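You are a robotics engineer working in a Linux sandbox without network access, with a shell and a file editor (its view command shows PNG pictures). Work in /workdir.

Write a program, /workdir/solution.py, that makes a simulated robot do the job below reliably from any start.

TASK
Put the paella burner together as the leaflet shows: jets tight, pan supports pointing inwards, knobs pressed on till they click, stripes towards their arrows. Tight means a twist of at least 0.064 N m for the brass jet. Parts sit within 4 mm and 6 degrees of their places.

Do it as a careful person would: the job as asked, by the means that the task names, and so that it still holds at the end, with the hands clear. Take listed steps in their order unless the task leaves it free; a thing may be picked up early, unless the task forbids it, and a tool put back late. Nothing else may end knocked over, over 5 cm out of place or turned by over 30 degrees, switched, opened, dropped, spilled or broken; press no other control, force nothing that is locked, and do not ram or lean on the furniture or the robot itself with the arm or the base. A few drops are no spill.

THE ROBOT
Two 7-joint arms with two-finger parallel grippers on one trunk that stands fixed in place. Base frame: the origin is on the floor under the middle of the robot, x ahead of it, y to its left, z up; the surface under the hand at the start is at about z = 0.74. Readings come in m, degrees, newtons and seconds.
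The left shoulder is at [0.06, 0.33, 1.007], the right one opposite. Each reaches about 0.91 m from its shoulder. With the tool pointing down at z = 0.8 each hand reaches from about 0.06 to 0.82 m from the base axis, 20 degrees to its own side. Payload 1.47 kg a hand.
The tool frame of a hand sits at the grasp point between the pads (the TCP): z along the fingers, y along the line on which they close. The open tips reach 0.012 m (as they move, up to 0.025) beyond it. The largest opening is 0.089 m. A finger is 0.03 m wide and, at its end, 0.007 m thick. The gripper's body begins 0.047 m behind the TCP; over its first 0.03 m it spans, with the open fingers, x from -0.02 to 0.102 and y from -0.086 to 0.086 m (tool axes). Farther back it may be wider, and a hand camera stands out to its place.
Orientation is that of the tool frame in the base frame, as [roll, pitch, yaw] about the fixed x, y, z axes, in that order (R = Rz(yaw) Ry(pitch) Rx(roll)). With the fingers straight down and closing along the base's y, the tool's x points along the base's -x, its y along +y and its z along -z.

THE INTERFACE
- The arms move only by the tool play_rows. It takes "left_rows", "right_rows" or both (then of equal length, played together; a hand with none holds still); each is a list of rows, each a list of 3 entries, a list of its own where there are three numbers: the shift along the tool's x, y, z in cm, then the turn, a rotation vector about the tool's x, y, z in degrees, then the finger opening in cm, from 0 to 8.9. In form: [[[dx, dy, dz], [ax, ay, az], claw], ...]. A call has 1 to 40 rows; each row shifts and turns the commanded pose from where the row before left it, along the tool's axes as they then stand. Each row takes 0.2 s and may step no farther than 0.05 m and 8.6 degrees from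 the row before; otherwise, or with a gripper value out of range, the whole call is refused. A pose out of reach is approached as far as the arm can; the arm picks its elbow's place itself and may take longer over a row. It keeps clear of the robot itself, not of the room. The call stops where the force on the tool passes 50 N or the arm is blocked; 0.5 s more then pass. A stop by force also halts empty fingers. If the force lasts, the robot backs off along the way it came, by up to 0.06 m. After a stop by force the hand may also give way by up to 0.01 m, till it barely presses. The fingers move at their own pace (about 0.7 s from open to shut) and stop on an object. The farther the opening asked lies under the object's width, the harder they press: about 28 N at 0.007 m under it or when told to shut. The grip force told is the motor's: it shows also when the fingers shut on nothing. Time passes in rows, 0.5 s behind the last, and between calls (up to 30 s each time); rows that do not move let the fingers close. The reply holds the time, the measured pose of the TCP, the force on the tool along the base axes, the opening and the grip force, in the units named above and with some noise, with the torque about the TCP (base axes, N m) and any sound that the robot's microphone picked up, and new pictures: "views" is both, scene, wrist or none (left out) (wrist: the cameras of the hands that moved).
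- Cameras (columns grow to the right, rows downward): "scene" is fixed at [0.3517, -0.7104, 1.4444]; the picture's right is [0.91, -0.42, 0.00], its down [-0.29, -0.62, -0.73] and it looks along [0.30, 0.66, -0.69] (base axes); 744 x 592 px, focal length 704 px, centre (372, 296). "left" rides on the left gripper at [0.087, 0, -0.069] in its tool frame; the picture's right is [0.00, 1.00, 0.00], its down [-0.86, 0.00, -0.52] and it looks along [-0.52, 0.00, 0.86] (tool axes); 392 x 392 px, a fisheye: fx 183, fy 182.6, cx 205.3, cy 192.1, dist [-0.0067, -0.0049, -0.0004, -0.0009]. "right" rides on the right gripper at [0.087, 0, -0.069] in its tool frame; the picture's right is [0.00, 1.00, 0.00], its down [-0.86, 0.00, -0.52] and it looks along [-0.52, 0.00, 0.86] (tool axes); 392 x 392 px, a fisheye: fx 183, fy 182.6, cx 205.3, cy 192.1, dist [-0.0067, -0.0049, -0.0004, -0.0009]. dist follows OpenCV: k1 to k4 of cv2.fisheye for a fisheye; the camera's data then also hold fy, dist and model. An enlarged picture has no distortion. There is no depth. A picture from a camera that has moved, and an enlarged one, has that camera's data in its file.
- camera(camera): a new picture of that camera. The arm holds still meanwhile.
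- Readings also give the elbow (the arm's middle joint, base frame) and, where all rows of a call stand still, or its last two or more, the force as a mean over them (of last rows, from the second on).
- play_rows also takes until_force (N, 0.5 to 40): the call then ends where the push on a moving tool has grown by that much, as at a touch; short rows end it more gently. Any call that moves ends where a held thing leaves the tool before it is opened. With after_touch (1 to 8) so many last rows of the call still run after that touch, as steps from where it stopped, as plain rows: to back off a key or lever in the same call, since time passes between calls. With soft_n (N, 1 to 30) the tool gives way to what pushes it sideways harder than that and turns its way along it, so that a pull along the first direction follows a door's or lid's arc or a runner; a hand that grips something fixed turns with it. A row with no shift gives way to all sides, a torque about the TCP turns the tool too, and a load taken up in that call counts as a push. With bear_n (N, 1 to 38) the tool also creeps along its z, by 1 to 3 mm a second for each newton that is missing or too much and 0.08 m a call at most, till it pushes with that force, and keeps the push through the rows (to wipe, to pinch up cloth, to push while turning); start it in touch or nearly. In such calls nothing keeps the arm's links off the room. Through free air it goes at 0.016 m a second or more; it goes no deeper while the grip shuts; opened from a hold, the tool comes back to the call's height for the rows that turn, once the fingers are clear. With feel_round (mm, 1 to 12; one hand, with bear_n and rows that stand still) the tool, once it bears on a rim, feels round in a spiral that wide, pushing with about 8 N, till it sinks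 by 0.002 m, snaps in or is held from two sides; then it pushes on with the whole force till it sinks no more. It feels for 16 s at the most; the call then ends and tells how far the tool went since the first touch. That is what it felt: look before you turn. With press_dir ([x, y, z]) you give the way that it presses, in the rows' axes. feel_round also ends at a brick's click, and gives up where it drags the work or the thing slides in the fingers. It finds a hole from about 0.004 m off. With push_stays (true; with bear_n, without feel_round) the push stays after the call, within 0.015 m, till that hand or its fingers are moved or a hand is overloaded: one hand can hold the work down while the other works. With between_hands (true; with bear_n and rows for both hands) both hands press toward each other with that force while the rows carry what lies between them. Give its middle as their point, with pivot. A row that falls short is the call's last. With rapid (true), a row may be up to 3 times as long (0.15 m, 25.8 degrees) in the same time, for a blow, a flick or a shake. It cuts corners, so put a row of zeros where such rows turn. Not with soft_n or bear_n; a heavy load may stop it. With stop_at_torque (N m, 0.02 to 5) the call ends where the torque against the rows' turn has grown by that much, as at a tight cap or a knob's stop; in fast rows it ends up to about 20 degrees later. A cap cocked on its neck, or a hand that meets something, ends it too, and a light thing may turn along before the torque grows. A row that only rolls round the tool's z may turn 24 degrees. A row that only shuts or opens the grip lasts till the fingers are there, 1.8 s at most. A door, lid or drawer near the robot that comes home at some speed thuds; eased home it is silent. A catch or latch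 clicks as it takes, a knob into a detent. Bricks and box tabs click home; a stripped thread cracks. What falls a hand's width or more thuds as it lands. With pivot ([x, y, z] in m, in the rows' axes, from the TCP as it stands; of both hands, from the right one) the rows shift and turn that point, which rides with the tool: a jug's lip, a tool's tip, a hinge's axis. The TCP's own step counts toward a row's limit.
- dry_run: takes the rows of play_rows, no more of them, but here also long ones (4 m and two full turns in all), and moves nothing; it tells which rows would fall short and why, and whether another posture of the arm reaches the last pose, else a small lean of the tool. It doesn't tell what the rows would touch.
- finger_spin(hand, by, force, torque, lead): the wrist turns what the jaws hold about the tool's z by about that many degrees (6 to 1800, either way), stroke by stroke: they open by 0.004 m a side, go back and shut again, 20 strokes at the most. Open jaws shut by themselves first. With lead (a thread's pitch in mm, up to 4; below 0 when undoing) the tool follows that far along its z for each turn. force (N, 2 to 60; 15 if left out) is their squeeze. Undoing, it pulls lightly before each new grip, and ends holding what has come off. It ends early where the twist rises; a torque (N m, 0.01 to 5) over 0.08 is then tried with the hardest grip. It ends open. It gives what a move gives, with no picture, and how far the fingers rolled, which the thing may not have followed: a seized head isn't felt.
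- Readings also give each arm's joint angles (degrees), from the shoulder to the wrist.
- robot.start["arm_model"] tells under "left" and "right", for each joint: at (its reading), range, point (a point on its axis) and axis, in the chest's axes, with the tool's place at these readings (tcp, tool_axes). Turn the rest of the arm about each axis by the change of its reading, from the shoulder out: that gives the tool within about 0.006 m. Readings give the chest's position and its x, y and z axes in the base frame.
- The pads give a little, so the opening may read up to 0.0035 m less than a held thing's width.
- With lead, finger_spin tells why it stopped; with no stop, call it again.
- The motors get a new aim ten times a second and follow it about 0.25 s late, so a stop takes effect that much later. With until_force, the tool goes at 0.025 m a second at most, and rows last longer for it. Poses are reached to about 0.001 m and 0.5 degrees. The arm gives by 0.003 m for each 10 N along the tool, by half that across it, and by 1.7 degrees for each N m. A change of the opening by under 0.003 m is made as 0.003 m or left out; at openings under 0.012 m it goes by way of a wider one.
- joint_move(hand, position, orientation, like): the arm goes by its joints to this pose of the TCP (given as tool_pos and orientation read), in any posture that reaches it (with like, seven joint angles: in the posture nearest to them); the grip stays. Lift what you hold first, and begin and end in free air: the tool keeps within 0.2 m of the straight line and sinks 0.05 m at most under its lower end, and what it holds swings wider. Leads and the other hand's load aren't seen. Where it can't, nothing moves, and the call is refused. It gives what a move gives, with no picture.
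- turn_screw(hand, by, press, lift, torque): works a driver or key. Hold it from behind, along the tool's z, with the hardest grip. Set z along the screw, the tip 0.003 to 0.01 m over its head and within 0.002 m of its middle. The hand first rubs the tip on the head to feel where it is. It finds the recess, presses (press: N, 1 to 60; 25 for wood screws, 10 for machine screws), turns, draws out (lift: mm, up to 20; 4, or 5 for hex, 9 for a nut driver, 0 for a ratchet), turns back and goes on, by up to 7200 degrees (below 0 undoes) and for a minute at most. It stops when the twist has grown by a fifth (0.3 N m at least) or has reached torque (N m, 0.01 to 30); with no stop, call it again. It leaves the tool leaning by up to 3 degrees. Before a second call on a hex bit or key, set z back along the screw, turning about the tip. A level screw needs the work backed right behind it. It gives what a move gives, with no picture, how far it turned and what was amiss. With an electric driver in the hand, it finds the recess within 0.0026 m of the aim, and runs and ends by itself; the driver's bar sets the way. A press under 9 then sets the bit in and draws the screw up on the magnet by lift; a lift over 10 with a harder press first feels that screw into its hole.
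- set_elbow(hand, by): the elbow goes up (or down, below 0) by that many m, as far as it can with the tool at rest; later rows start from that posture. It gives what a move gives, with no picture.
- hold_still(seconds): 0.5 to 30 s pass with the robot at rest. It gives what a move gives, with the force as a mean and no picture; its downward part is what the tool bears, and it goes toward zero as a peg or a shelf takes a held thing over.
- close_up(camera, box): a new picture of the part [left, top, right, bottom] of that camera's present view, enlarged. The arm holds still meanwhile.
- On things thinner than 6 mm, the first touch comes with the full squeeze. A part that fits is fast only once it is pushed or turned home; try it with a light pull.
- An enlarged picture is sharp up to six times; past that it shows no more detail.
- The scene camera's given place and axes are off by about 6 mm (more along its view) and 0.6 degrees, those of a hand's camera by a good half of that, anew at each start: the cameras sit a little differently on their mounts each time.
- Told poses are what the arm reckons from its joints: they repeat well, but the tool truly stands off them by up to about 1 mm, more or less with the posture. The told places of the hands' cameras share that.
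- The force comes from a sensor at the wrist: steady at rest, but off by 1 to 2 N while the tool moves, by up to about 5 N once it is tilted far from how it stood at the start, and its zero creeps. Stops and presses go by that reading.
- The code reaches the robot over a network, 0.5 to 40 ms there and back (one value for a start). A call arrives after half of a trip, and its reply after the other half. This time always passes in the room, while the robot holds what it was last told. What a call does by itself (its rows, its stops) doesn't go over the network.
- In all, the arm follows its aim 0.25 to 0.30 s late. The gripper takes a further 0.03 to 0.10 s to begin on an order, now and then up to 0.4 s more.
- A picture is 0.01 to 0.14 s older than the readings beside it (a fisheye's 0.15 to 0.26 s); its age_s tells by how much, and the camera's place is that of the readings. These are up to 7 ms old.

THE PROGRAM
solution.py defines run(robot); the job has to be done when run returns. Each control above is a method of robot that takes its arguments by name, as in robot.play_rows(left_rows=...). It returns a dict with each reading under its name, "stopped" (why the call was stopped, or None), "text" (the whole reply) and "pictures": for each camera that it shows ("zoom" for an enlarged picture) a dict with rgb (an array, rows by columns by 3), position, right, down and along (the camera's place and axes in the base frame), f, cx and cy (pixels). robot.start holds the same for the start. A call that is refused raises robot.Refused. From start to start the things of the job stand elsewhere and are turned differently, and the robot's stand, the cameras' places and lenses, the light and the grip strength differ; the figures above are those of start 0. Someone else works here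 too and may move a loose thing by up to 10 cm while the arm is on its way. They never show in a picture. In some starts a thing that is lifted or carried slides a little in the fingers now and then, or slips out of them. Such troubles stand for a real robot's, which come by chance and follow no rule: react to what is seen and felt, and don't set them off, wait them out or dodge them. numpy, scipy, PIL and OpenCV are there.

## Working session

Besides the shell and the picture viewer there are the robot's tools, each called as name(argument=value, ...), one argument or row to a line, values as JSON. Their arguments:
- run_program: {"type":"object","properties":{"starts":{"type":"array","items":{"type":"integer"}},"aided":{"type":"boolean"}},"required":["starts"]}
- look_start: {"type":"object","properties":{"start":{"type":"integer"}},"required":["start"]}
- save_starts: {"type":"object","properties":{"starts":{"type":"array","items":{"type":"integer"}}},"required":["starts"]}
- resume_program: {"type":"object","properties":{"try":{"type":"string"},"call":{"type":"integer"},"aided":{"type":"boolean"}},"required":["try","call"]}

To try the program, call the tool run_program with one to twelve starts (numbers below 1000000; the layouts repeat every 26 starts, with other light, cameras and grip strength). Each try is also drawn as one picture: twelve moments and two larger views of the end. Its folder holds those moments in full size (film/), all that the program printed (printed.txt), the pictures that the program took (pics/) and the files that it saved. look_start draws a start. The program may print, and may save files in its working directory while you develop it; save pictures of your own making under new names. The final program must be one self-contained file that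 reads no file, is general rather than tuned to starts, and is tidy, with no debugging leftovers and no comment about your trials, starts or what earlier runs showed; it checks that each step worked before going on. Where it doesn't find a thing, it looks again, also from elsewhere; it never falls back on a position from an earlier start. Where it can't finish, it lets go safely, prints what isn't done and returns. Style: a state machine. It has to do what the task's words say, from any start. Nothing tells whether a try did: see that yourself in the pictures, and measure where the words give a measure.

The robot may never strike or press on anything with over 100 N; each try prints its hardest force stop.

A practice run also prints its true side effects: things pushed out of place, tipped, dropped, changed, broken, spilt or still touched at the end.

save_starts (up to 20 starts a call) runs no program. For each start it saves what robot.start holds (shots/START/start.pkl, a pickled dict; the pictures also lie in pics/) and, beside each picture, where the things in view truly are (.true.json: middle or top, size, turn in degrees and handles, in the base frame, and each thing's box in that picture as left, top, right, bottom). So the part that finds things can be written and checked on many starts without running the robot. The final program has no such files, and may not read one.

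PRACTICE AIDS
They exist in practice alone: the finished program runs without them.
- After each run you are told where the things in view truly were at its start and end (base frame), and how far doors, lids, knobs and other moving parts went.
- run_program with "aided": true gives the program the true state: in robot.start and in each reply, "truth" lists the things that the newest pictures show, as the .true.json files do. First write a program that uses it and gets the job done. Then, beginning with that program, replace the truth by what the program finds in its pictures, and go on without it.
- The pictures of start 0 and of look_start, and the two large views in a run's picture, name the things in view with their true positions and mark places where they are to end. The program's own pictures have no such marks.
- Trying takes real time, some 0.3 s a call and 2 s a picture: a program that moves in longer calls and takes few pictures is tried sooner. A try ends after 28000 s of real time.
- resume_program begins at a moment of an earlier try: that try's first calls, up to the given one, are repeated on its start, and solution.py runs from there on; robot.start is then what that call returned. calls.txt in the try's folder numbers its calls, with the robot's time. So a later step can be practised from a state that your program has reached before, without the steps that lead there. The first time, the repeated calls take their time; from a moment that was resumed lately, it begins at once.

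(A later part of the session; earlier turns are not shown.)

```bash
cd /workdir && ls && wc -l src/*.py && cat dev.py build.sh sum.sh ctx.sh
```

```text
__pycache__
build.sh
ctx.sh
dev.py
dims.py
lg.py
mont.py
off.py
old
par.sh
pics
plan_test.py
runs
shots
show.sh
solution.py
src
start0
sum.sh
sv.py
truth.py
v
    89 src/a_geometry.py
   146 src/b_shapes.py
   234 src/c_views.py
   138 src/d_parts.py
   284 src/e_arm.py
   239 src/f_finding.py
   244 src/g_bench.py
   133 src/h_grasps.py
   210 src/i_planning.py
   313 src/j_assembly.py
   120 src/z_rec.py
  2150 total
"""dev.py [resume RUN N] [drops "{...}"]: build the dev solution with options."""
import sys,subprocess,pickle,base64,glob
subprocess.run(['/workdir/build.sh']);s=open('/workdir/solution.py').read();a=sys.argv[1:]
while a:
    if a[0]=='resume':
        f=open(glob.glob('/workdir/runs/'+a[1])[0]+'/states.pkl','rb');L=[]
        try:
            while 1: L.append(pickle.load(f))
        except EOFError: pass
        d=[d for d in L if d['n']<=int(a[2])][-1];print('resume at call',d['n'])
        s=s.replace('_RESUME=None',f'_RESUME={base64.b64encode(pickle.dumps(d))!r}');a=a[3:]
    else: s=s.replace('_DROPS=None','_DROPS='+a[1]);a=a[2:]
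open('/workdir/solution.py','w').write(s)
#!/bin/bash
cd /workdir; if [ "$1" = final ]; then cat src/[a-y]_*.py > solution.py; else cat src/[a-z]_*.py > solution.py; fi; python -m py_compile solution.py && python -m pyflakes solution.py 2>/dev/null | head
#!/bin/bash
# sum.sh RUNPREFIX: one line a start
for d in runs/$1*; do echo "${d#runs/} picks $(grep -c '^== ' $d/log.txt) surveys $(grep -c '^= survey' $d/log.txt) searches $(grep -c '^= search' $d/log.txt) $(grep '^END' $d/log.txt | cut -c5-) | $(grep '^PRINT' $d/log.txt | sed 's/PRINT //; s/Setback: the //' | cut -c1-60 | uniq -c | sed -E 's/^ +//' | head -8 | tr '\n' ' ')"; done
#!/bin/bash
# ctx.sh RUN [before] [after] [max] [pattern]
grep -B${2:-4} -A${3:-2} -m${4:-3} -E "${5:-PRINT Setback|Traceback}" runs/$1/log.txt | sed -E 's/ \| stopped: / STOP /; s/stopped in row/row/; s/\((left|right) hand\)//; s/play/p/' | cut -c1-${W:-190}
```

```bash
cd /workdir && cat src/j_assembly.py
```

```text
# ----------------------------------------------------------------------------------------------
# The state machine.
# ----------------------------------------------------------------------------------------------

# How high over its seat a part is when it first meets it.
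ENTRY = {"jet": 11.0, "collar": 34.0, "small ring": 10.0, "large ring": 10.0, "support": 24.0, "knob": 7.3}
NEARLY_DOWN = 4.3
JET_LEAD, JET_TORQUES = 1.0, (0.10, 0.12)
KNOB_FORCES = (14.0, 22.0, 30.0, 38.0)
MEETING_PLACE = (540.0, 0.0, TABLE_LEVEL + 240.0)
SURVEY_OFFSETS = ((0, 0), (70, -50), (-50, 90), (120, 120), (20, -120))
MOST_PICKS, MOST_SETBACKS, MOST_FAILED_GRASPS = 60, 30, 4


class Assembly:
    """Each state is a method that does one step, checks it and returns the state to go on with."""

    def __init__(self, robot):
        self.robot, self.bench = robot, Bench()
        self.arms = [Arm(robot, "left"), Arm(robot, "right")]
        self.stand_known = False
        self.move = None        # the move under way
        self.goal = None        # its target, as the arm sees it from near by
        self.part = None        # the part to look at
        self.lost_at = None     # where a missing part was last
        self.picks = self.setbacks = self.surveys = self.tries = 0

    def run(self):
        state = self.locate_stand
        while state and self.setbacks < MOST_SETBACKS + 5:
            try:
                state = state()
            except Exception as trouble:
                print(f"Setback: {trouble}.")
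                self.setbacks += 1
                state = self.recover
        undone = [f"{len(self.bench.vacant(kind))} x {kind}" for kind in STEPS if self.bench.vacant(kind)]
        print("Not fitted: " + ", ".join(undone) + "." if undone else "The burner is put together.")

    def other(self, arm):
        return self.arms[arm is self.arms[0]]

    def use(self, arm):
        """An arm, with the other one out of its way."""
        self.other(arm).park()
        return arm

    def nearest_arm(self, x, y):
        return min(self.arms, key=lambda arm: np.linalg.norm(arm.shoulder[:2] - (x, y)))

    def overview(self, x, y):
        return self.use(self.nearest_arm(x, y)).overview(x, y)

    def close_views(self, arm, part):
        return self.use(arm).study(part.shape, part.frame, self.bench.standing(part))

    # States that get to know the bench

    def locate_stand(self):
        for arm in reversed(self.arms):
            arm.park()
        for x, y in ((600, 50), (700, 200), (700, -150), (520, 300), (520, -300)):
            stand = find_stand(self.overview(x, y))
            if stand is not None:
                self.bench.move_stand(stand)
                return self.calibrate
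        print("The burner stand is nowhere to be seen.")
        return self.finish

    def calibrate(self):
        """Learn from the stand how each camera sits on its hand, and how the arms' reckonings differ."""
        for arm in self.arms:
            views = []
            for side_angle, x, distance in ((-115, -105, 190), (-40, -70, 220), (20, -110, 160), (115, -105, 190)):
                point = apply(self.bench.stand, (x, 0, 25))
                tool = arm.viewpoint(point, side_angle, distance)
                views += [] if tool is None else [self.use(arm).look_from(tool, point, 85.0)]
            for view in views:
                view.blockers += self.bench.fitted()
            stand, correction = calibrate(views, SHAPES["stand"], self.bench.stand)
            if agreement(views, SHAPES["stand"], stand)[0] < 0.4:
                raise Setback("the close pictures do not match the stand")
            arm.mount = arm.mount @ correction
            if arm is self.arms[0]:
                self.bench.move_stand(stand)
            else:
                arm.bias += (self.bench.stand - stand)[:3, 3]
        self.stand_known = True
        return self.survey

    def survey(self):
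        """Look over the whole bench, from other places each time."""
        if self.surveys == len(SURVEY_OFFSETS):
            return self.finish
        (x, y), views = self.bench.stand[:2, 3] + SURVEY_OFFSETS[self.surveys], []
        self.surveys += 1
        for side in (-1, 0, 1):
            views += [self.overview(x + ahead, y + 325 * side) for ahead in (-80, 50)]
        self.bench.read_boards(views[:2], views[-2:])
        self.bench.read_leaflet(views)
        self.bench.read_parts(views)
        return self.survey if self.bench.missing() and self.surveys == 1 else self.choose

    def search(self):
        """Look round the place where a part was last and, if it is not there, all over the bench."""
        (x, y, _), self.lost_at = self.lost_at, None
        self.bench.read_parts([self.overview(x + dx, y + dy) for dx, dy in ((40, 50), (-50, -50))])
        return self.survey if self.bench.missing() else self.choose

    def choose(self):
        if self.picks == MOST_PICKS:
            return self.finish
        if self.bench.next_seat() is None:
            return self.final_check
        kind, self.move = self.bench.next_seat()[0], next_move(self.bench, self.arms)
        unstudied = [part for part in self.bench.loose() if part.kind == kind and not part.studied_by]
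        if unstudied and (self.move is None or self.move.part.kind != kind):
            self.part, self.move = unstudied[0], None
            return self.study
        if self.move is None:
            return self.survey
        self.part = self.move.part
        return self.pick if self.move.arm in self.part.studied_by else self.study

    def study(self):
        """Have a close look at a part before it is taken."""
        part = self.part
        arm = self.move.arm if self.move else self.nearest_arm(*part.middle[:2])
        score, frame = self.bench.read_closely(self.close_views(arm, part), part)
        if score > (SURE if self.surveys < 3 else LIKELY) and len(part.failed) < MOST_FAILED_GRASPS:
            part.put(frame)
            part.studied_by.append(arm)
            return self.choose
        self.bench.mistaken.append(part.middle)
        self.lost_at = part.middle if part.sure else None
        part.put(None)
        return self.choose if self.lost_at is None else self.search

    # States that move a part

    def pick(self):
        arm, part, grasp = self.use(self.move.arm), self.move.part, self.move.grasp
        goal = self.move.source @ grasp.frame
        self.picks, self.tries, part.studied_by = self.picks + 1, 0, []
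        part.failed.append(grasp)
        arm.travel(above(goal, 60.0), grasp.opening)
        arm.lower(goal, entry=20.0)
        arm.take(part, grasp, goal)
        if arm.feel_to(above(arm.tool, 35.0), force=9.0):
            raise Setback(f"the {part.kind} does not come free")
        self.surveys, self.bench.mistaken = 0, []
        return self.hand_over if self.move.target is None else self.carry

    def hand_over(self):
        """Turn a ring over: one hand holds it on edge, and the other takes it from the far side."""
        giver, taker, part, held = self.move.arm, self.other(self.move.arm), self.move.part, self.move.grasp
        giver.travel(pose(MEETING_PLACE, join_turn(-90.0 * giver.sign * EX, 0.0)))
        giver.settle()
        self.measure_hold()
        move = Planner(self.bench, self.arms, part).from_hand(taker, giver.tool @ giver.load[0][1])
        if move is None:
            raise Setback(f"the {taker.side} hand has no way to take over the {part.kind}")
        goal = move.source @ move.grasp.frame
        try:
            taker.travel(goal @ shift(z=-70.0), move.grasp.opening)
            taker.settle()
            taker.feel_to(goal)
            taker.take(part, move.grasp, goal)
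            self.move = move._replace(source=move.target)
        finally:
            free, grasp = (giver, held) if taker.load else (taker, move.grasp)
            free.let_go(grasp.opening)
            free.move(free.leg(free.tool, free.tool @ shift(z=-80.0), 20.0))
            free.park()
        return self.carry

    def carry(self):
        """Bring the part over its target, and see where the stand is and how the part sits in the fingers."""
        arm, self.goal = self.move.arm, self.move.target
        tool = self.goal @ inverse(arm.load[0][1])
        on_stand = np.linalg.norm((self.goal - self.bench.stand)[:2, 3]) < 170.0
        arm.travel(tool)
        if on_stand:
            arm.feel_to(above(tool, 64.0))
        arm.settle()
        if on_stand:
            self.goal = self.measure_stand() @ inverse(self.bench.stand) @ self.goal
        self.measure_hold()
        return self.place

    def place(self):
        arm, kind, fits = self.move.arm, self.move.part.kind, self.move.fits
        slotted = fits or kind == "support" and self.goal[2, 2] > 0.9
        if not self.bring_down(self.goal, ENTRY[kind] * slotted):
            arm.ease()
            self.tries += 1
            if slotted and self.tries < 3:
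                return self.carry
            raise Setback(f"the {kind} does not go down to its place")
        if fits and kind == "knob":
            return self.press
        self.release()
        return self.choose if not fits else self.tighten if kind == "jet" else self.inspect

    def tighten(self):
        """Screw the jet down till the twist is well over what counts as tight, and try that once more."""
        arm = self.move.arm
        arm.move([pose((*self.goal[:2, 3], arm.tool[2, 3]), arm.tool[:3, :3])])
        if not all(any(arm.screw(JET_LEAD, torque) for _ in range(4)) for torque in JET_TORQUES):
            raise Setback("the jet does not get tight")
        self.bench.fit(self.move.part)
        return self.choose

    def press(self):
        if not any(self.move.arm.bear(force) for force in KNOB_FORCES):
            raise Setback("the knob did not click")
        self.release()
        self.bench.fit(self.move.part)
        return self.choose

    def inspect(self):
        self.bench.fit(self.move.part)
        self.check_seat(self.move.part, self.move.arm)
        return self.choose

    # States that put things right, and the end

    def recover(self):
        """Put back what is held, open the hands, and go on from what is to be seen."""
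        for arm in self.arms:
            if arm.dropped():
                arm.load, self.lost_at = [], arm.tool[:3, 3]
                self.move.part.put(None)
            elif arm.load:
                self.put_back()
            elif arm.opening == 0.0:
                arm.let_go(self.move.grasp.opening)
            arm.rise()
        if self.setbacks >= MOST_SETBACKS:
            return self.finish
        return self.locate_stand if not self.stand_known else self.choose if self.lost_at is None else self.search

    def final_check(self):
        """Look once more at the parts on top, since fitting one may have disturbed another."""
        arm = self.nearest_arm(*self.bench.stand[:2, 3])
        views = [self.use(arm).overview(*apply(self.bench.stand, (-25, 0, 0))[:2])]
        for part in self.bench.parts:
            if part.kind in ("support", "knob") and not self.bench.confirm(views, part):
                self.check_seat(part, arm)
        return self.finish

    def finish(self):
        for arm in self.arms:
            arm.park()
        return None

    # What the states share

    def measure_stand(self):
        """The stand's pose as the arm sees it from where it hovers."""
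        shape, others = SHAPES["stand"], self.bench.standing(self.move.part)[1:]
        views = [self.move.arm.look(apply(self.goal, self.move.grasp.frame[:3, 3] * (1, 1, 0)) + 15.0 * EZ, 70.0)]
        seen = refine(views, shape, self.bench.stand, STAND_FREEDOM, others)
        self.stand_known = agreement(views, shape, seen, others)[0] > 0.35
        if not self.stand_known:
            raise Setback("the stand is not where it was")
        return seen

    def measure_hold(self):
        arm, part = self.move.arm, self.move.part
        frame = arm.tool @ arm.load[0][1]
        views = [arm.look(middle_of(part.shape, frame), min(part.shape.reach + 12.0, 80.0), past_load=False)]
        arm.load = [(part.shape, inverse(arm.tool) @ find_held(views, part.kind, frame, arm.tool))]

    def bring_down(self, target, entry):
        """Lower the held part to a pose, and feel it in from the `entry` height on. True if it got there."""
        arm = self.move.arm
        goal, enough = target @ inverse(arm.load[0][1]), max(NEARLY_DOWN, entry / 2)
        arm.lower(goal, entry, beyond=8.0, force=6.0 if self.move.part.kind in RING_RADIUS else 3.0)
        for least, options in ((NEARLY_DOWN, {}), (enough, {"feel_round": 4.0}), (NEARLY_DOWN, {})):
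            if entry and least < arm.tool[2, 3] - goal[2, 3] < entry + 8.0:
                arm.bear(6.0, **options)
        return arm.tool[2, 3] - goal[2, 3] <= enough

    def release(self):
        arm, part = self.move.arm, self.move.part
        part.put(tidy(part.kind, arm.tool @ arm.load[0][1]))
        arm.let_go(self.move.grasp.opening)

    def put_back(self):
        """Set the held part down where it came from or, if that has failed, right under the hand."""
        arm, source = self.move.arm, self.move.source
        self.move = self.move._replace(source=None)
        if source is None:
            arm.feel_to(shift(z=TABLE_LEVEL - arm.tool[2, 3]) @ arm.tool, force=5.0)
        else:
            tool = source @ inverse(arm.load[0][1])
            if not arm.is_at(shift(z=(arm.tool - tool)[2, 3]) @ tool, 12.0, 6.0):
                arm.travel(tool)
            self.bring_down(source, ENTRY["support"] * (self.move.part.kind == "support" and source[2, 2] > 0.9))
        self.release()

    def check_seat(self, part, arm):
        """Make sure that a fitted part is in its seat, with a second look by the other arm if need be."""
        if not any(self.bench.confirm(self.close_views(each, part), part) for each in (arm, self.other(arm))):
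            part.put(part.frame)
            raise Setback(f"the {part.kind} is not seen to sit in its seat")


def run(robot):
    Assembly(robot).run()
```

```bash
cd /workdir && cat src/a_geometry.py src/b_shapes.py src/c_views.py
```

```text
import contextlib
import functools
import itertools
from typing import NamedTuple

import cv2
import numpy as np
from scipy import ndimage
from scipy.spatial import ConvexHull, cKDTree
from scipy.spatial.transform import Rotation

# ----------------------------------------------------------------------------------------------
# Geometry. Lengths are in millimetres, angles in degrees, poses are 4 x 4 matrices.
# ----------------------------------------------------------------------------------------------

EX, EY, EZ = np.eye(3)


def unit(v):
    v = np.asarray(v, float)
    return v / np.maximum(np.linalg.norm(v, axis=-1, keepdims=True), 1e-12)


def wrap(angle):
    return (angle + 180.0) % 360.0 - 180.0


def heading(v):
    return float(np.degrees(np.arctan2(v[1], v[0])))


def toward(angle):
    return np.array([np.cos(np.radians(angle)), np.sin(np.radians(angle)), 0.0])


def angle_between(a, b):
    return float(np.degrees(np.arccos(np.clip(unit(a) @ unit(b), -1.0, 1.0))))


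def rotation(vector):
    return cv2.Rodrigues(np.radians(np.asarray(vector, float)))[0]


def rotation_vector(matrix):
    return Rotation.from_matrix(matrix).as_rotvec(degrees=True)


def pose(position=(0, 0, 0), turn=None):
    result = np.eye(4)
    result[:3, 3] = position
    if turn is not None:
        result[:3, :3] = turn
    return result


def shift(x=0.0, y=0.0, z=0.0):
    return pose((x, y, z))


def spin(axis, angle):
    return pose(turn=rotation(axis * angle))


def inverse(frame):
    return pose(-frame[:3, :3].T @ frame[:3, 3], frame[:3, :3].T)


def apply(frame, points):
    return np.asarray(points, float) @ frame[:3, :3].T + frame[:3, 3]


def swing(a, b):
    """The shortest rotation that takes direction a to direction b."""
    return rotation(unit(np.cross(a, b)) * angle_between(a, b))


def pointing_down(position, head, lean=0.0):
    """A tool pose with the camera towards `head`; a positive lean raises the camera's side."""
    return pose(position) @ spin(EZ, head) @ spin(EY, -lean) @ spin(EX, 180.0)


def split_turn(turn):
    """A tool orientation as a horizontal lean vector and the heading before that lean."""
    lean = swing(-EZ, turn[:, 2])
    return rotation_vector(lean), heading(lean.T @ turn[:, 0])


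def join_turn(lean, head):
    return rotation(lean) @ pointing_down((0, 0, 0), head)[:3, :3]


# ----------------------------------------------------------------------------------------------
# Shapes: unions of convex pieces, with the edges that they show to a camera.
# ----------------------------------------------------------------------------------------------

class Shape:
    """A rigid body in its own frame. It serves to match pictures and to keep clear of things."""

    def __init__(self):
        self.pieces = []        # (planes, centre, radius) of each convex piece
        self.hulls = []         # the corners of each convex piece
        self.lines = []         # straight edges as pairs of points
        self.lathes = []        # (frame, profile) of round pieces
        self.hoops = []         # (radius, tube radius, height) of bent tubes

    def hull(self, corners):
        planes = np.unique(ConvexHull(corners).equations.round(5), axis=0)
        centre = (corners.min(0) + corners.max(0)) / 2
        self.pieces.append((planes, centre, np.linalg.norm(corners - centre, axis=1).max()))
        self.hulls.append(corners)
        return self

    def corners(self):
        return np.vstack(self.hulls)

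    def reach(self):
        """Half the body's greatest extent."""
        return np.ptp(self.corners, axis=0).max() / 2

    def inside(self):
        """Points spread through the body."""
        return np.vstack([hull.mean(0) + k * (hull - hull.mean(0)) for hull in self.hulls for k in (0.5, 0.85)])

    def mark(self, corners, frame=np.eye(4)):
        """A flat, closed outline that has no body."""
        corners = apply(frame, corners)
        self.lines += list(zip(corners, np.roll(corners, -1, 0)))
        return self

    def prism(self, outline, low, high, frame=np.eye(4), edges=True):
        below, above = (apply(frame, [(x, y, z) for x, y in outline]) for z in (low, high))
        self.hull(np.vstack([below, above]))
        if edges:
            self.mark(below).mark(above).lines.extend(zip(below, above))
        return self

    def box(self, x, y, z, frame=np.eye(4), edges=True):
        return self.prism([(x[0], y[0]), (x[1], y[0]), (x[1], y[1]), (x[0], y[1])], *z, frame, edges)

    def lathe(self, profile, frame=np.eye(4), edges=True, solid=True):
        """A round piece about z, from (radius, height) pairs in rising order."""
        profile = np.array(profile, float)
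        around = np.radians(np.arange(0, 360, 360 / (16 if profile[:, 0].max() < 30 else 48)))
        for pair in zip(profile, profile[1:]) if solid else ():
            if pair[1][1] > pair[0][1]:
                self.hull(apply(frame, [(r * np.cos(a), r * np.sin(a), z) for r, z in pair for a in around]))
        if edges:
            self.lathes.append((frame, profile))
        return self

    def hoop(self, radius, tube, height):
        section = [(tube * np.cos(a), tube * np.sin(a)) for a in np.radians(np.arange(0, 360, 45))]
        for a in range(0, 360, 15):
            self.hull(np.array([toward(b) * (radius + r) + EZ * (height + z)
                                  for b in (a, a + 15) for r, z in section]))
        self.hoops.append((radius, tube, height))
        return self

    def edges(self, eye, spacing):
        """Points and tangents along all edges and outlines as seen from `eye`, hidden or not."""
        lines, points, tangents = list(self.lines), [], []

        def circle(radius):
            count = max(12, int(2 * np.pi * radius / spacing))
            a = np.arange(count) * 2 * np.pi / count
            return np.c_[np.cos(a), np.sin(a), 0 * a], np.c_[-np.sin(a), np.cos(a), 0 * a]

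        for frame, profile in self.lathes:
            seen_from = apply(inverse(frame), eye)
            for r, z in profile:
                out, along = circle(r)
                points.append(apply(frame, out * r + EZ * z))
                tangents.append(along @ frame[:3, :3].T)
            for (r0, z0), (r1, z1) in zip(profile, profile[1:]):
                if z1 - z0 > spacing:
                    cosine = (r0 + (r1 - r0) * (seen_from[2] - z0) / (z1 - z0)) / max(np.hypot(*seen_from[:2]), 1e-6)
                    for side in (-1, 1) if abs(cosine) < 1 else ():
                        out = toward(heading(seen_from) + side * np.degrees(np.arccos(cosine)))
                        lines.append(apply(frame, [out * r0 + EZ * z0, out * r1 + EZ * z1]))
        for radius, tube, height in self.hoops:
            out, along = circle(radius)
            middle = out * radius + EZ * height
            across = unit(np.cross(along, eye - middle))
            points += [middle + tube * across, middle - tube * across]
            tangents += [along, along]
        for a, b in lines:
            length = np.linalg.norm(b - a)
            count = max(1, int(length / spacing))
            steps = (np.arange(count) + 0.5) / count
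            inset = min(0.8 / max(length, 1e-6), 0.3)
            points.append(a + np.outer(inset + steps * (1 - 2 * inset), b - a))
            tangents.append(np.tile(unit(b - a), (count, 1)))
        return np.vstack(points), np.vstack(tangents)

    def hides(self, points, eye, swell=-0.25):
        """Which points this shape hides from `eye`, if it were thicker by `swell`."""
        hidden = np.zeros(len(points), bool)
        rays = eye - points
        lengths = (rays ** 2).sum(1)
        for planes, centre, radius in self.pieces:
            closest = np.clip(((centre - points) * rays).sum(1) / lengths, 0, 1)
            miss = np.linalg.norm(points + closest[:, None] * rays - centre, axis=1)
            near = np.flatnonzero((miss < radius + 2 * max(swell, 0)) & ~hidden)
            if near.size:
                outside = points[near] @ planes[:, :3].T + planes[:, 3] - swell
                slope = rays[near] @ planes[:, :3].T
                crossing = -outside / np.where(np.abs(slope) < 1e-9, 1e-9, slope)
                enter = np.where(slope <= -1e-9, crossing, 0).max(1).clip(0)
                leave = np.where(slope > -1e-9, crossing, 1).min(1).clip(None, 1)
                hidden[near] = enter < leave
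        return hidden

    def gap(self, points, limit=30.0):
        """About how near the points come to this shape (below 0 inside it), up to `limit`."""
        low, high = points.min(0), points.max(0)
        for planes, centre, radius in self.pieces:
            if np.linalg.norm(centre - np.clip(centre, low, high)) < radius + max(limit, 0):
                near = points[((points - centre) ** 2).sum(1) < (radius + max(limit, 0)) ** 2]
                if len(near):
                    limit = min(limit, (near @ planes[:, :3].T + planes[:, 3]).max(1).min())
        return limit


def skin(hulls, spacing):
    """Points all over the surfaces of some convex pieces."""
    points = []
    for corners in hulls:
        for a, b, c in corners[ConvexHull(corners).simplices]:
            count = int(np.ceil(max(np.linalg.norm([b - a, c - a, c - b], axis=1)) / spacing * 2))
            points += [a + ((b - a) * i + (c - a) * j) / count for i in range(count + 1) for j in range(count + 1 - i)]
    points = np.vstack([*hulls, points])
    return points[np.unique((points / spacing).round(), axis=0, return_index=True)[1]]


# ----------------------------------------------------------------------------------------------
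# Pictures, and fitting shapes to their edges.
# ----------------------------------------------------------------------------------------------

def sample(image, pixels):
    """Bilinear look-up at an array of pixels of any shape; zero outside the picture."""
    flat = np.asarray(pixels, np.float32).reshape(-1, 2)
    padded = np.vstack([flat, np.zeros((-len(flat) % 256, 2), np.float32)]).reshape(-1, 256, 2)
    values = cv2.remap(image, padded, None, cv2.INTER_LINEAR)
    return values.reshape(-1, *image.shape[2:])[:len(flat)].reshape(*pixels.shape[:-1], *image.shape[2:])


def hidden_by(bodies, points, eye):
    hidden = np.zeros(len(points), bool)
    for shape, frame in bodies:
        back = inverse(frame)
        hidden[~hidden] = shape.hides(apply(back, points[~hidden]), apply(back, eye), swell=1.0)
    return hidden


class View:
    """One undistorted picture with its camera and the things known to stand in its way."""

    def __init__(self, rgb, frame, focal, centre, blockers=()):
        self.rgb, self.frame, self.focal = np.asarray(rgb, np.float32), frame, focal
        self.centre, self.size = np.asarray(centre, float), np.array(self.rgb.shape[1::-1])
        self.blockers = list(blockers)
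        tone = np.log(cv2.GaussianBlur(self.rgb, (0, 0), 1.0) + 30.0)
        self.slope_x, self.slope_y = (cv2.Sobel(tone, cv2.CV_32F, *d, ksize=3) / 8 for d in ((1, 0), (0, 1)))
        xx, yy, xy = ((a * b).sum(2) for a, b in ((self.slope_x,) * 2, (self.slope_y,) * 2, (self.slope_x, self.slope_y)))
        self.faint = max(0.02, 2.2 * float(np.sqrt(np.percentile(xx + yy, 35))))
        self.grain = np.dstack([xx - yy, 2 * xy]) / (xx + yy + (2 * self.faint) ** 2)[..., None]

    @property
    def eye(self):
        return self.frame[:3, 3]

    def project(self, points, frame=None):
        local = apply(inverse(self.frame if frame is None else frame), points)
        return local[..., :2] / np.maximum(local[..., 2:], 1.0) * self.focal + self.centre

    def ray(self, pixels):
        flat = (np.asarray(pixels, float) - self.centre) / self.focal
        return np.concatenate([flat, np.ones_like(flat[..., :1])], -1) @ self.frame[:3, :3].T

    def on_level(self, pixels, height):
        rays = self.ray(pixels)
        return self.eye + rays * ((height - self.eye[2]) / np.minimum(rays[..., 2:], -1e-3))

    def scale(self, point):
        """Pixels per millimetre at a point."""
        return self.focal / max(apply(inverse(self.frame), point)[2], 1.0)

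    def shows(self, points, others=(), border=3):
        pixels = self.project(points)
        seen = ((pixels > border) & (pixels < self.size - 1 - border)).all(1)
        seen[seen] = ~hidden_by([*self.blockers, *others], points[seen], self.eye)
        return seen

    def outline(self, shape, frame, others=(), pixels_apart=5.0):
        """The visible edge points of a shape, in its own frame, and their normals in the picture."""
        eye = apply(inverse(frame), self.eye)
        middle = apply(frame, np.mean([centre for _, centre, _ in shape.pieces], 0))
        points, tangents = shape.edges(eye, pixels_apart / self.scale(middle))
        seen = np.linalg.norm(np.cross(tangents, unit(eye - points)), axis=1) > 0.3
        seen[seen] = self.shows(apply(frame, points[seen]), others)
        seen[seen] = ~shape.hides(points[seen], eye)
        points, tangents = points[seen], tangents[seen]
        pixels = self.project(apply(frame, points))
        along = unit(self.project(apply(frame, points + 0.1 * tangents)) - pixels)
        even = np.ones(len(points), bool)
        for a, b in sorted(cKDTree(pixels).query_pairs(0.5 * pixels_apart)):
            even[b] &= not even[a]
        return points[even], along[even, ::-1] * (1, -1)

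    def find_edges(self, pixels, normals, reach):
        """For each pixel, the offset along its normal to the likeliest edge, and that edge's weight."""
        offsets = np.arange(-reach - 1, reach + 1.01, 0.5)
        probes = pixels[:, None] + offsets[None, :, None] * normals[:, None]
        dx, dy = sample(self.slope_x, probes), sample(self.slope_y, probes)
        nx, ny = normals[:, 0, None, None], normals[:, 1, None, None]
        across = np.linalg.norm(dx * nx + dy * ny, axis=2)
        lengthwise = np.linalg.norm(dx * ny - dy * nx, axis=2)
        before, here, after = across[:, :-2], across[:, 1:-1], across[:, 2:]
        peaks = (here >= before) & (here > after) & (here > self.faint) & (here > 1.8 * lengthwise[:, 1:-1])
        merit = peaks * np.sqrt(here) * np.exp(-0.7 * (offsets[1:-1] / reach) ** 2)
        best = np.arange(len(pixels)), merit.argmax(1)
        bend = np.minimum(before[best] - 2 * here[best] + after[best], -1e-9)
        found = offsets[1:-1][best[1]] + 0.25 * np.clip((before[best] - after[best]) / bend, -1, 1)
        return found, peaks[best] * here[best] / (here[best] + 2 * self.faint)


def stitch(views, focal=520.0, size=630):
    """Join views taken from one place into a single one that looks straight down."""
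    frame = pose(views[0].eye, np.c_[-EY, -EX, -EZ])
    centre = np.full(2, (size - 1) / 2)
    grid = np.dstack([*np.meshgrid(*((np.arange(size) - centre[0]) / focal,) * 2), np.ones((size, size))])
    total, weights = np.zeros((size, size, 3)), np.zeros((size, size, 1))
    for view in views:
        pixels = view.project(apply(frame, 300.0 * grid))
        inside = np.clip(pixels, 0, view.size - 1)
        weight = np.minimum(inside, view.size - 1 - inside).min(2).clip(0, 12)
        weight = (weight + 0.01 / (1 + np.abs(pixels - inside).sum(2)))[..., None]
        total, weights = total + weight * sample(view.rgb, inside), weights + weight
    return View(total / weights, frame, focal, centre, views[0].blockers)


def nudged(frame, motion, pivot):
    """A pose after a small shift and turn (six numbers, in the base's axes) about a point."""
    return pose(pivot + motion[:3], rotation(motion[3:])) @ pose(-pivot) @ frame


def middle_of(shape, frame):
    return apply(frame, np.mean([centre for _, centre, _ in shape.pieces], 0))


def agreement(views, shape, frame, others=(), tolerance=0.5):
    """The share of a shape's visible edges that the pictures bear out, and the number of points tried."""
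    hits = []
    for view in views:
        points, normals = view.outline(shape, frame, others)
        if len(points):
            slack = max(1.2, tolerance * view.scale(middle_of(shape, frame)))
            found, weight = view.find_edges(view.project(apply(frame, points)), normals, slack)
            hits += list(np.minimum(weight / 0.55, 1.0) * (np.abs(found) <= slack))
    return (float(np.mean(hits)) if len(hits) >= 12 else 0.0), len(hits)


def search(view, shape, frames, span, others=(), step=None):
    """Slide each trial pose over a level square of half-width `span`; (score, pose) pairs, best first."""
    scale = view.scale(middle_of(shape, frames[0]))
    step = step or max(1.5 / scale, span / 12)
    grain = cv2.GaussianBlur(view.grain, (0, 0), max(0.7, 0.6 * step * scale))
    line = np.arange(-span, span + step / 2, step)
    shifts = np.array([(x, y, 0.0) for x in line for y in line])
    results = []
    for frame in frames:
        points, normals = view.outline(shape, frame, others, pixels_apart=max(3.0, 1.2 * scale))
        if len(points) >= 12:
            keep = slice(None, None, 1 + len(points) // 250)
            points, normals = apply(frame, points[keep]), normals[keep]
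            wanted = np.c_[normals[:, 0] ** 2 - normals[:, 1] ** 2, 2 * normals[:, 0] * normals[:, 1]]
            scores = (sample(grain, view.project(points[None] + shifts[:, None])) * wanted).sum((1, 2))
            results.append((scores.max() / (len(points) + 8), pose(shifts[scores.argmax()]) @ frame))
    return sorted(results, key=lambda result: -result[0])


def sweep(view, shape, frames):
    """Like `search`, over the whole of a view that looks straight down. The poses stand over the origin."""
    grain = cv2.GaussianBlur(cv2.resize(view.grain, None, fx=1 / 3, fy=1 / 3, interpolation=cv2.INTER_AREA), (0, 0), 0.9)
    size, results = 2 * cv2.getOptimalDFTSize(len(grain)), []
    spectrum = np.fft.fft2(grain[..., 0] + 1j * grain[..., 1], (size, size))
    for frame in frames:
        frame = shift(*view.eye[:2]) @ frame
        points, normals = view.outline(shape, frame)
        cells = np.round((view.project(apply(frame, points)) - view.centre) / 3).astype(int)
        stencil = np.zeros((size, size), complex)
        np.add.at(stencil, (cells[:, 1], cells[:, 0]), (normals[:, 0] + 1j * normals[:, 1]) ** 2)
        scores = np.fft.ifft2(spectrum * np.fft.fft2(stencil).conj()).real[:len(grain), :len(grain)]
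        row, column = np.unravel_index(scores.argmax(), scores.shape)
        place = view.on_level((3 * column + 1, 3 * row + 1), apply(frame, points)[:, 2].mean())
        results.append((scores.max() / len(points), shift(*(place - view.eye)[:2]) @ frame))
    return sorted(results, key=lambda result: -result[0])


def refine(views, shape, frame, freedom, others=(), reaches=(2.5, 1.5, 0.9, 0.6, 0.5)):
    """Move a pose onto the edges seen. Each row of `freedom` is a motion, as large as is to be expected."""
    freedom, total = np.asarray(freedom, float), np.zeros(len(freedom))
    for reach in reaches:
        pivot = middle_of(shape, frame)
        slopes, misses, weights = [], [], []
        for view in views:
            points, normals = view.outline(shape, frame, others, pixels_apart=4.0)
            if len(points):
                scale = view.scale(pivot)
                pixels = view.project(apply(frame, points))
                found, weight = view.find_edges(pixels, normals, max(1.5, reach * scale))
                moved = [view.project(apply(nudged(frame, 0.01 * motion, pivot), points)) for motion in freedom]
                slopes.append(np.stack([((m - pixels) * normals).sum(1) * 100 / scale for m in moved], 1))
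                misses.append(found / scale)
                weights.append(weight)
        if not slopes:
            break
        step = robust_step(np.vstack(slopes), np.concatenate(misses), np.concatenate(weights), total, reach)
        total += step
        frame = nudged(frame, step @ freedom, pivot)
    return frame


def robust_step(slopes, misses, weights, total, reach):
    """The least-squares step that ignores stray edges and is drawn gently towards the first guess."""
    step = np.zeros(slopes.shape[1])
    for width in np.array([1.0, 0.6, 0.4, 0.3, 0.3]) * reach:
        weight = weights / (1 + ((misses - slopes @ step) / width) ** 2) ** 2
        step = np.linalg.solve(slopes.T @ (slopes * weight[:, None]) + np.eye(len(step)),
                               slopes.T @ (weight * misses) - total)
    return step


def calibrate(views, shape, frame):
    """Find a fixed shape's pose and the error in the camera's mounting, from views from several sides."""
    body_freedom = np.diag([5.0, 5.0, 0.1, 0.0, 0.0, 2.0])
    mount_freedom = np.diag([4.0, 4.0, 6.0, 0.5, 0.5, 0.5])
    mount, total, told = np.eye(4), np.zeros(12), [view.frame for view in views]

    def remount(motion):
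        return mount @ pose(motion[:3], rotation(motion[3:]))

    for reach in (16.0, 6.0, 2.0, 1.2, 0.8, 0.6, 0.5):
        slopes, misses, weights = [], [], []
        for view, camera in zip(views, told):
            points, normals = view.outline(shape, frame)
            world, scale = apply(frame, points), view.scale(frame[:3, 3])
            pixels = view.project(world)
            if reach > 3:
                trials = [pose(view.frame[:3, 2] * reach * k) @ frame @ spin(EZ, reach * a)
                          for k in (-0.6, -0.3, 0, 0.3, 0.6) for a in (-0.08, 0, 0.08)]
                guess = search(view, shape, trials, reach, step=reach / 12)[0][1]
                found, weight = ((view.project(apply(guess, points)) - pixels) * normals).sum(1), np.ones(len(points))
            else:
                found, weight = view.find_edges(pixels, normals, max(1.5, reach * scale))
            moved = [view.project(apply(nudged(frame, 0.01 * m, frame[:3, 3]), points)) for m in body_freedom]
            moved += [view.project(world, camera @ remount(0.01 * m)) for m in mount_freedom]
            slopes.append(np.stack([((m - pixels) * normals).sum(1) * 100 / scale for m in moved], 1))
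            misses.append(found / scale)
            weights.append(weight)
        step = robust_step(np.vstack(slopes), np.concatenate(misses), np.concatenate(weights), total, reach)
        total += step
        frame, mount = nudged(frame, step[:6] @ body_freedom, frame[:3, 3]), remount(step[6:] @ mount_freedom)
        for view, camera in zip(views, told):
            view.frame = camera @ mount
    return frame, mount
```

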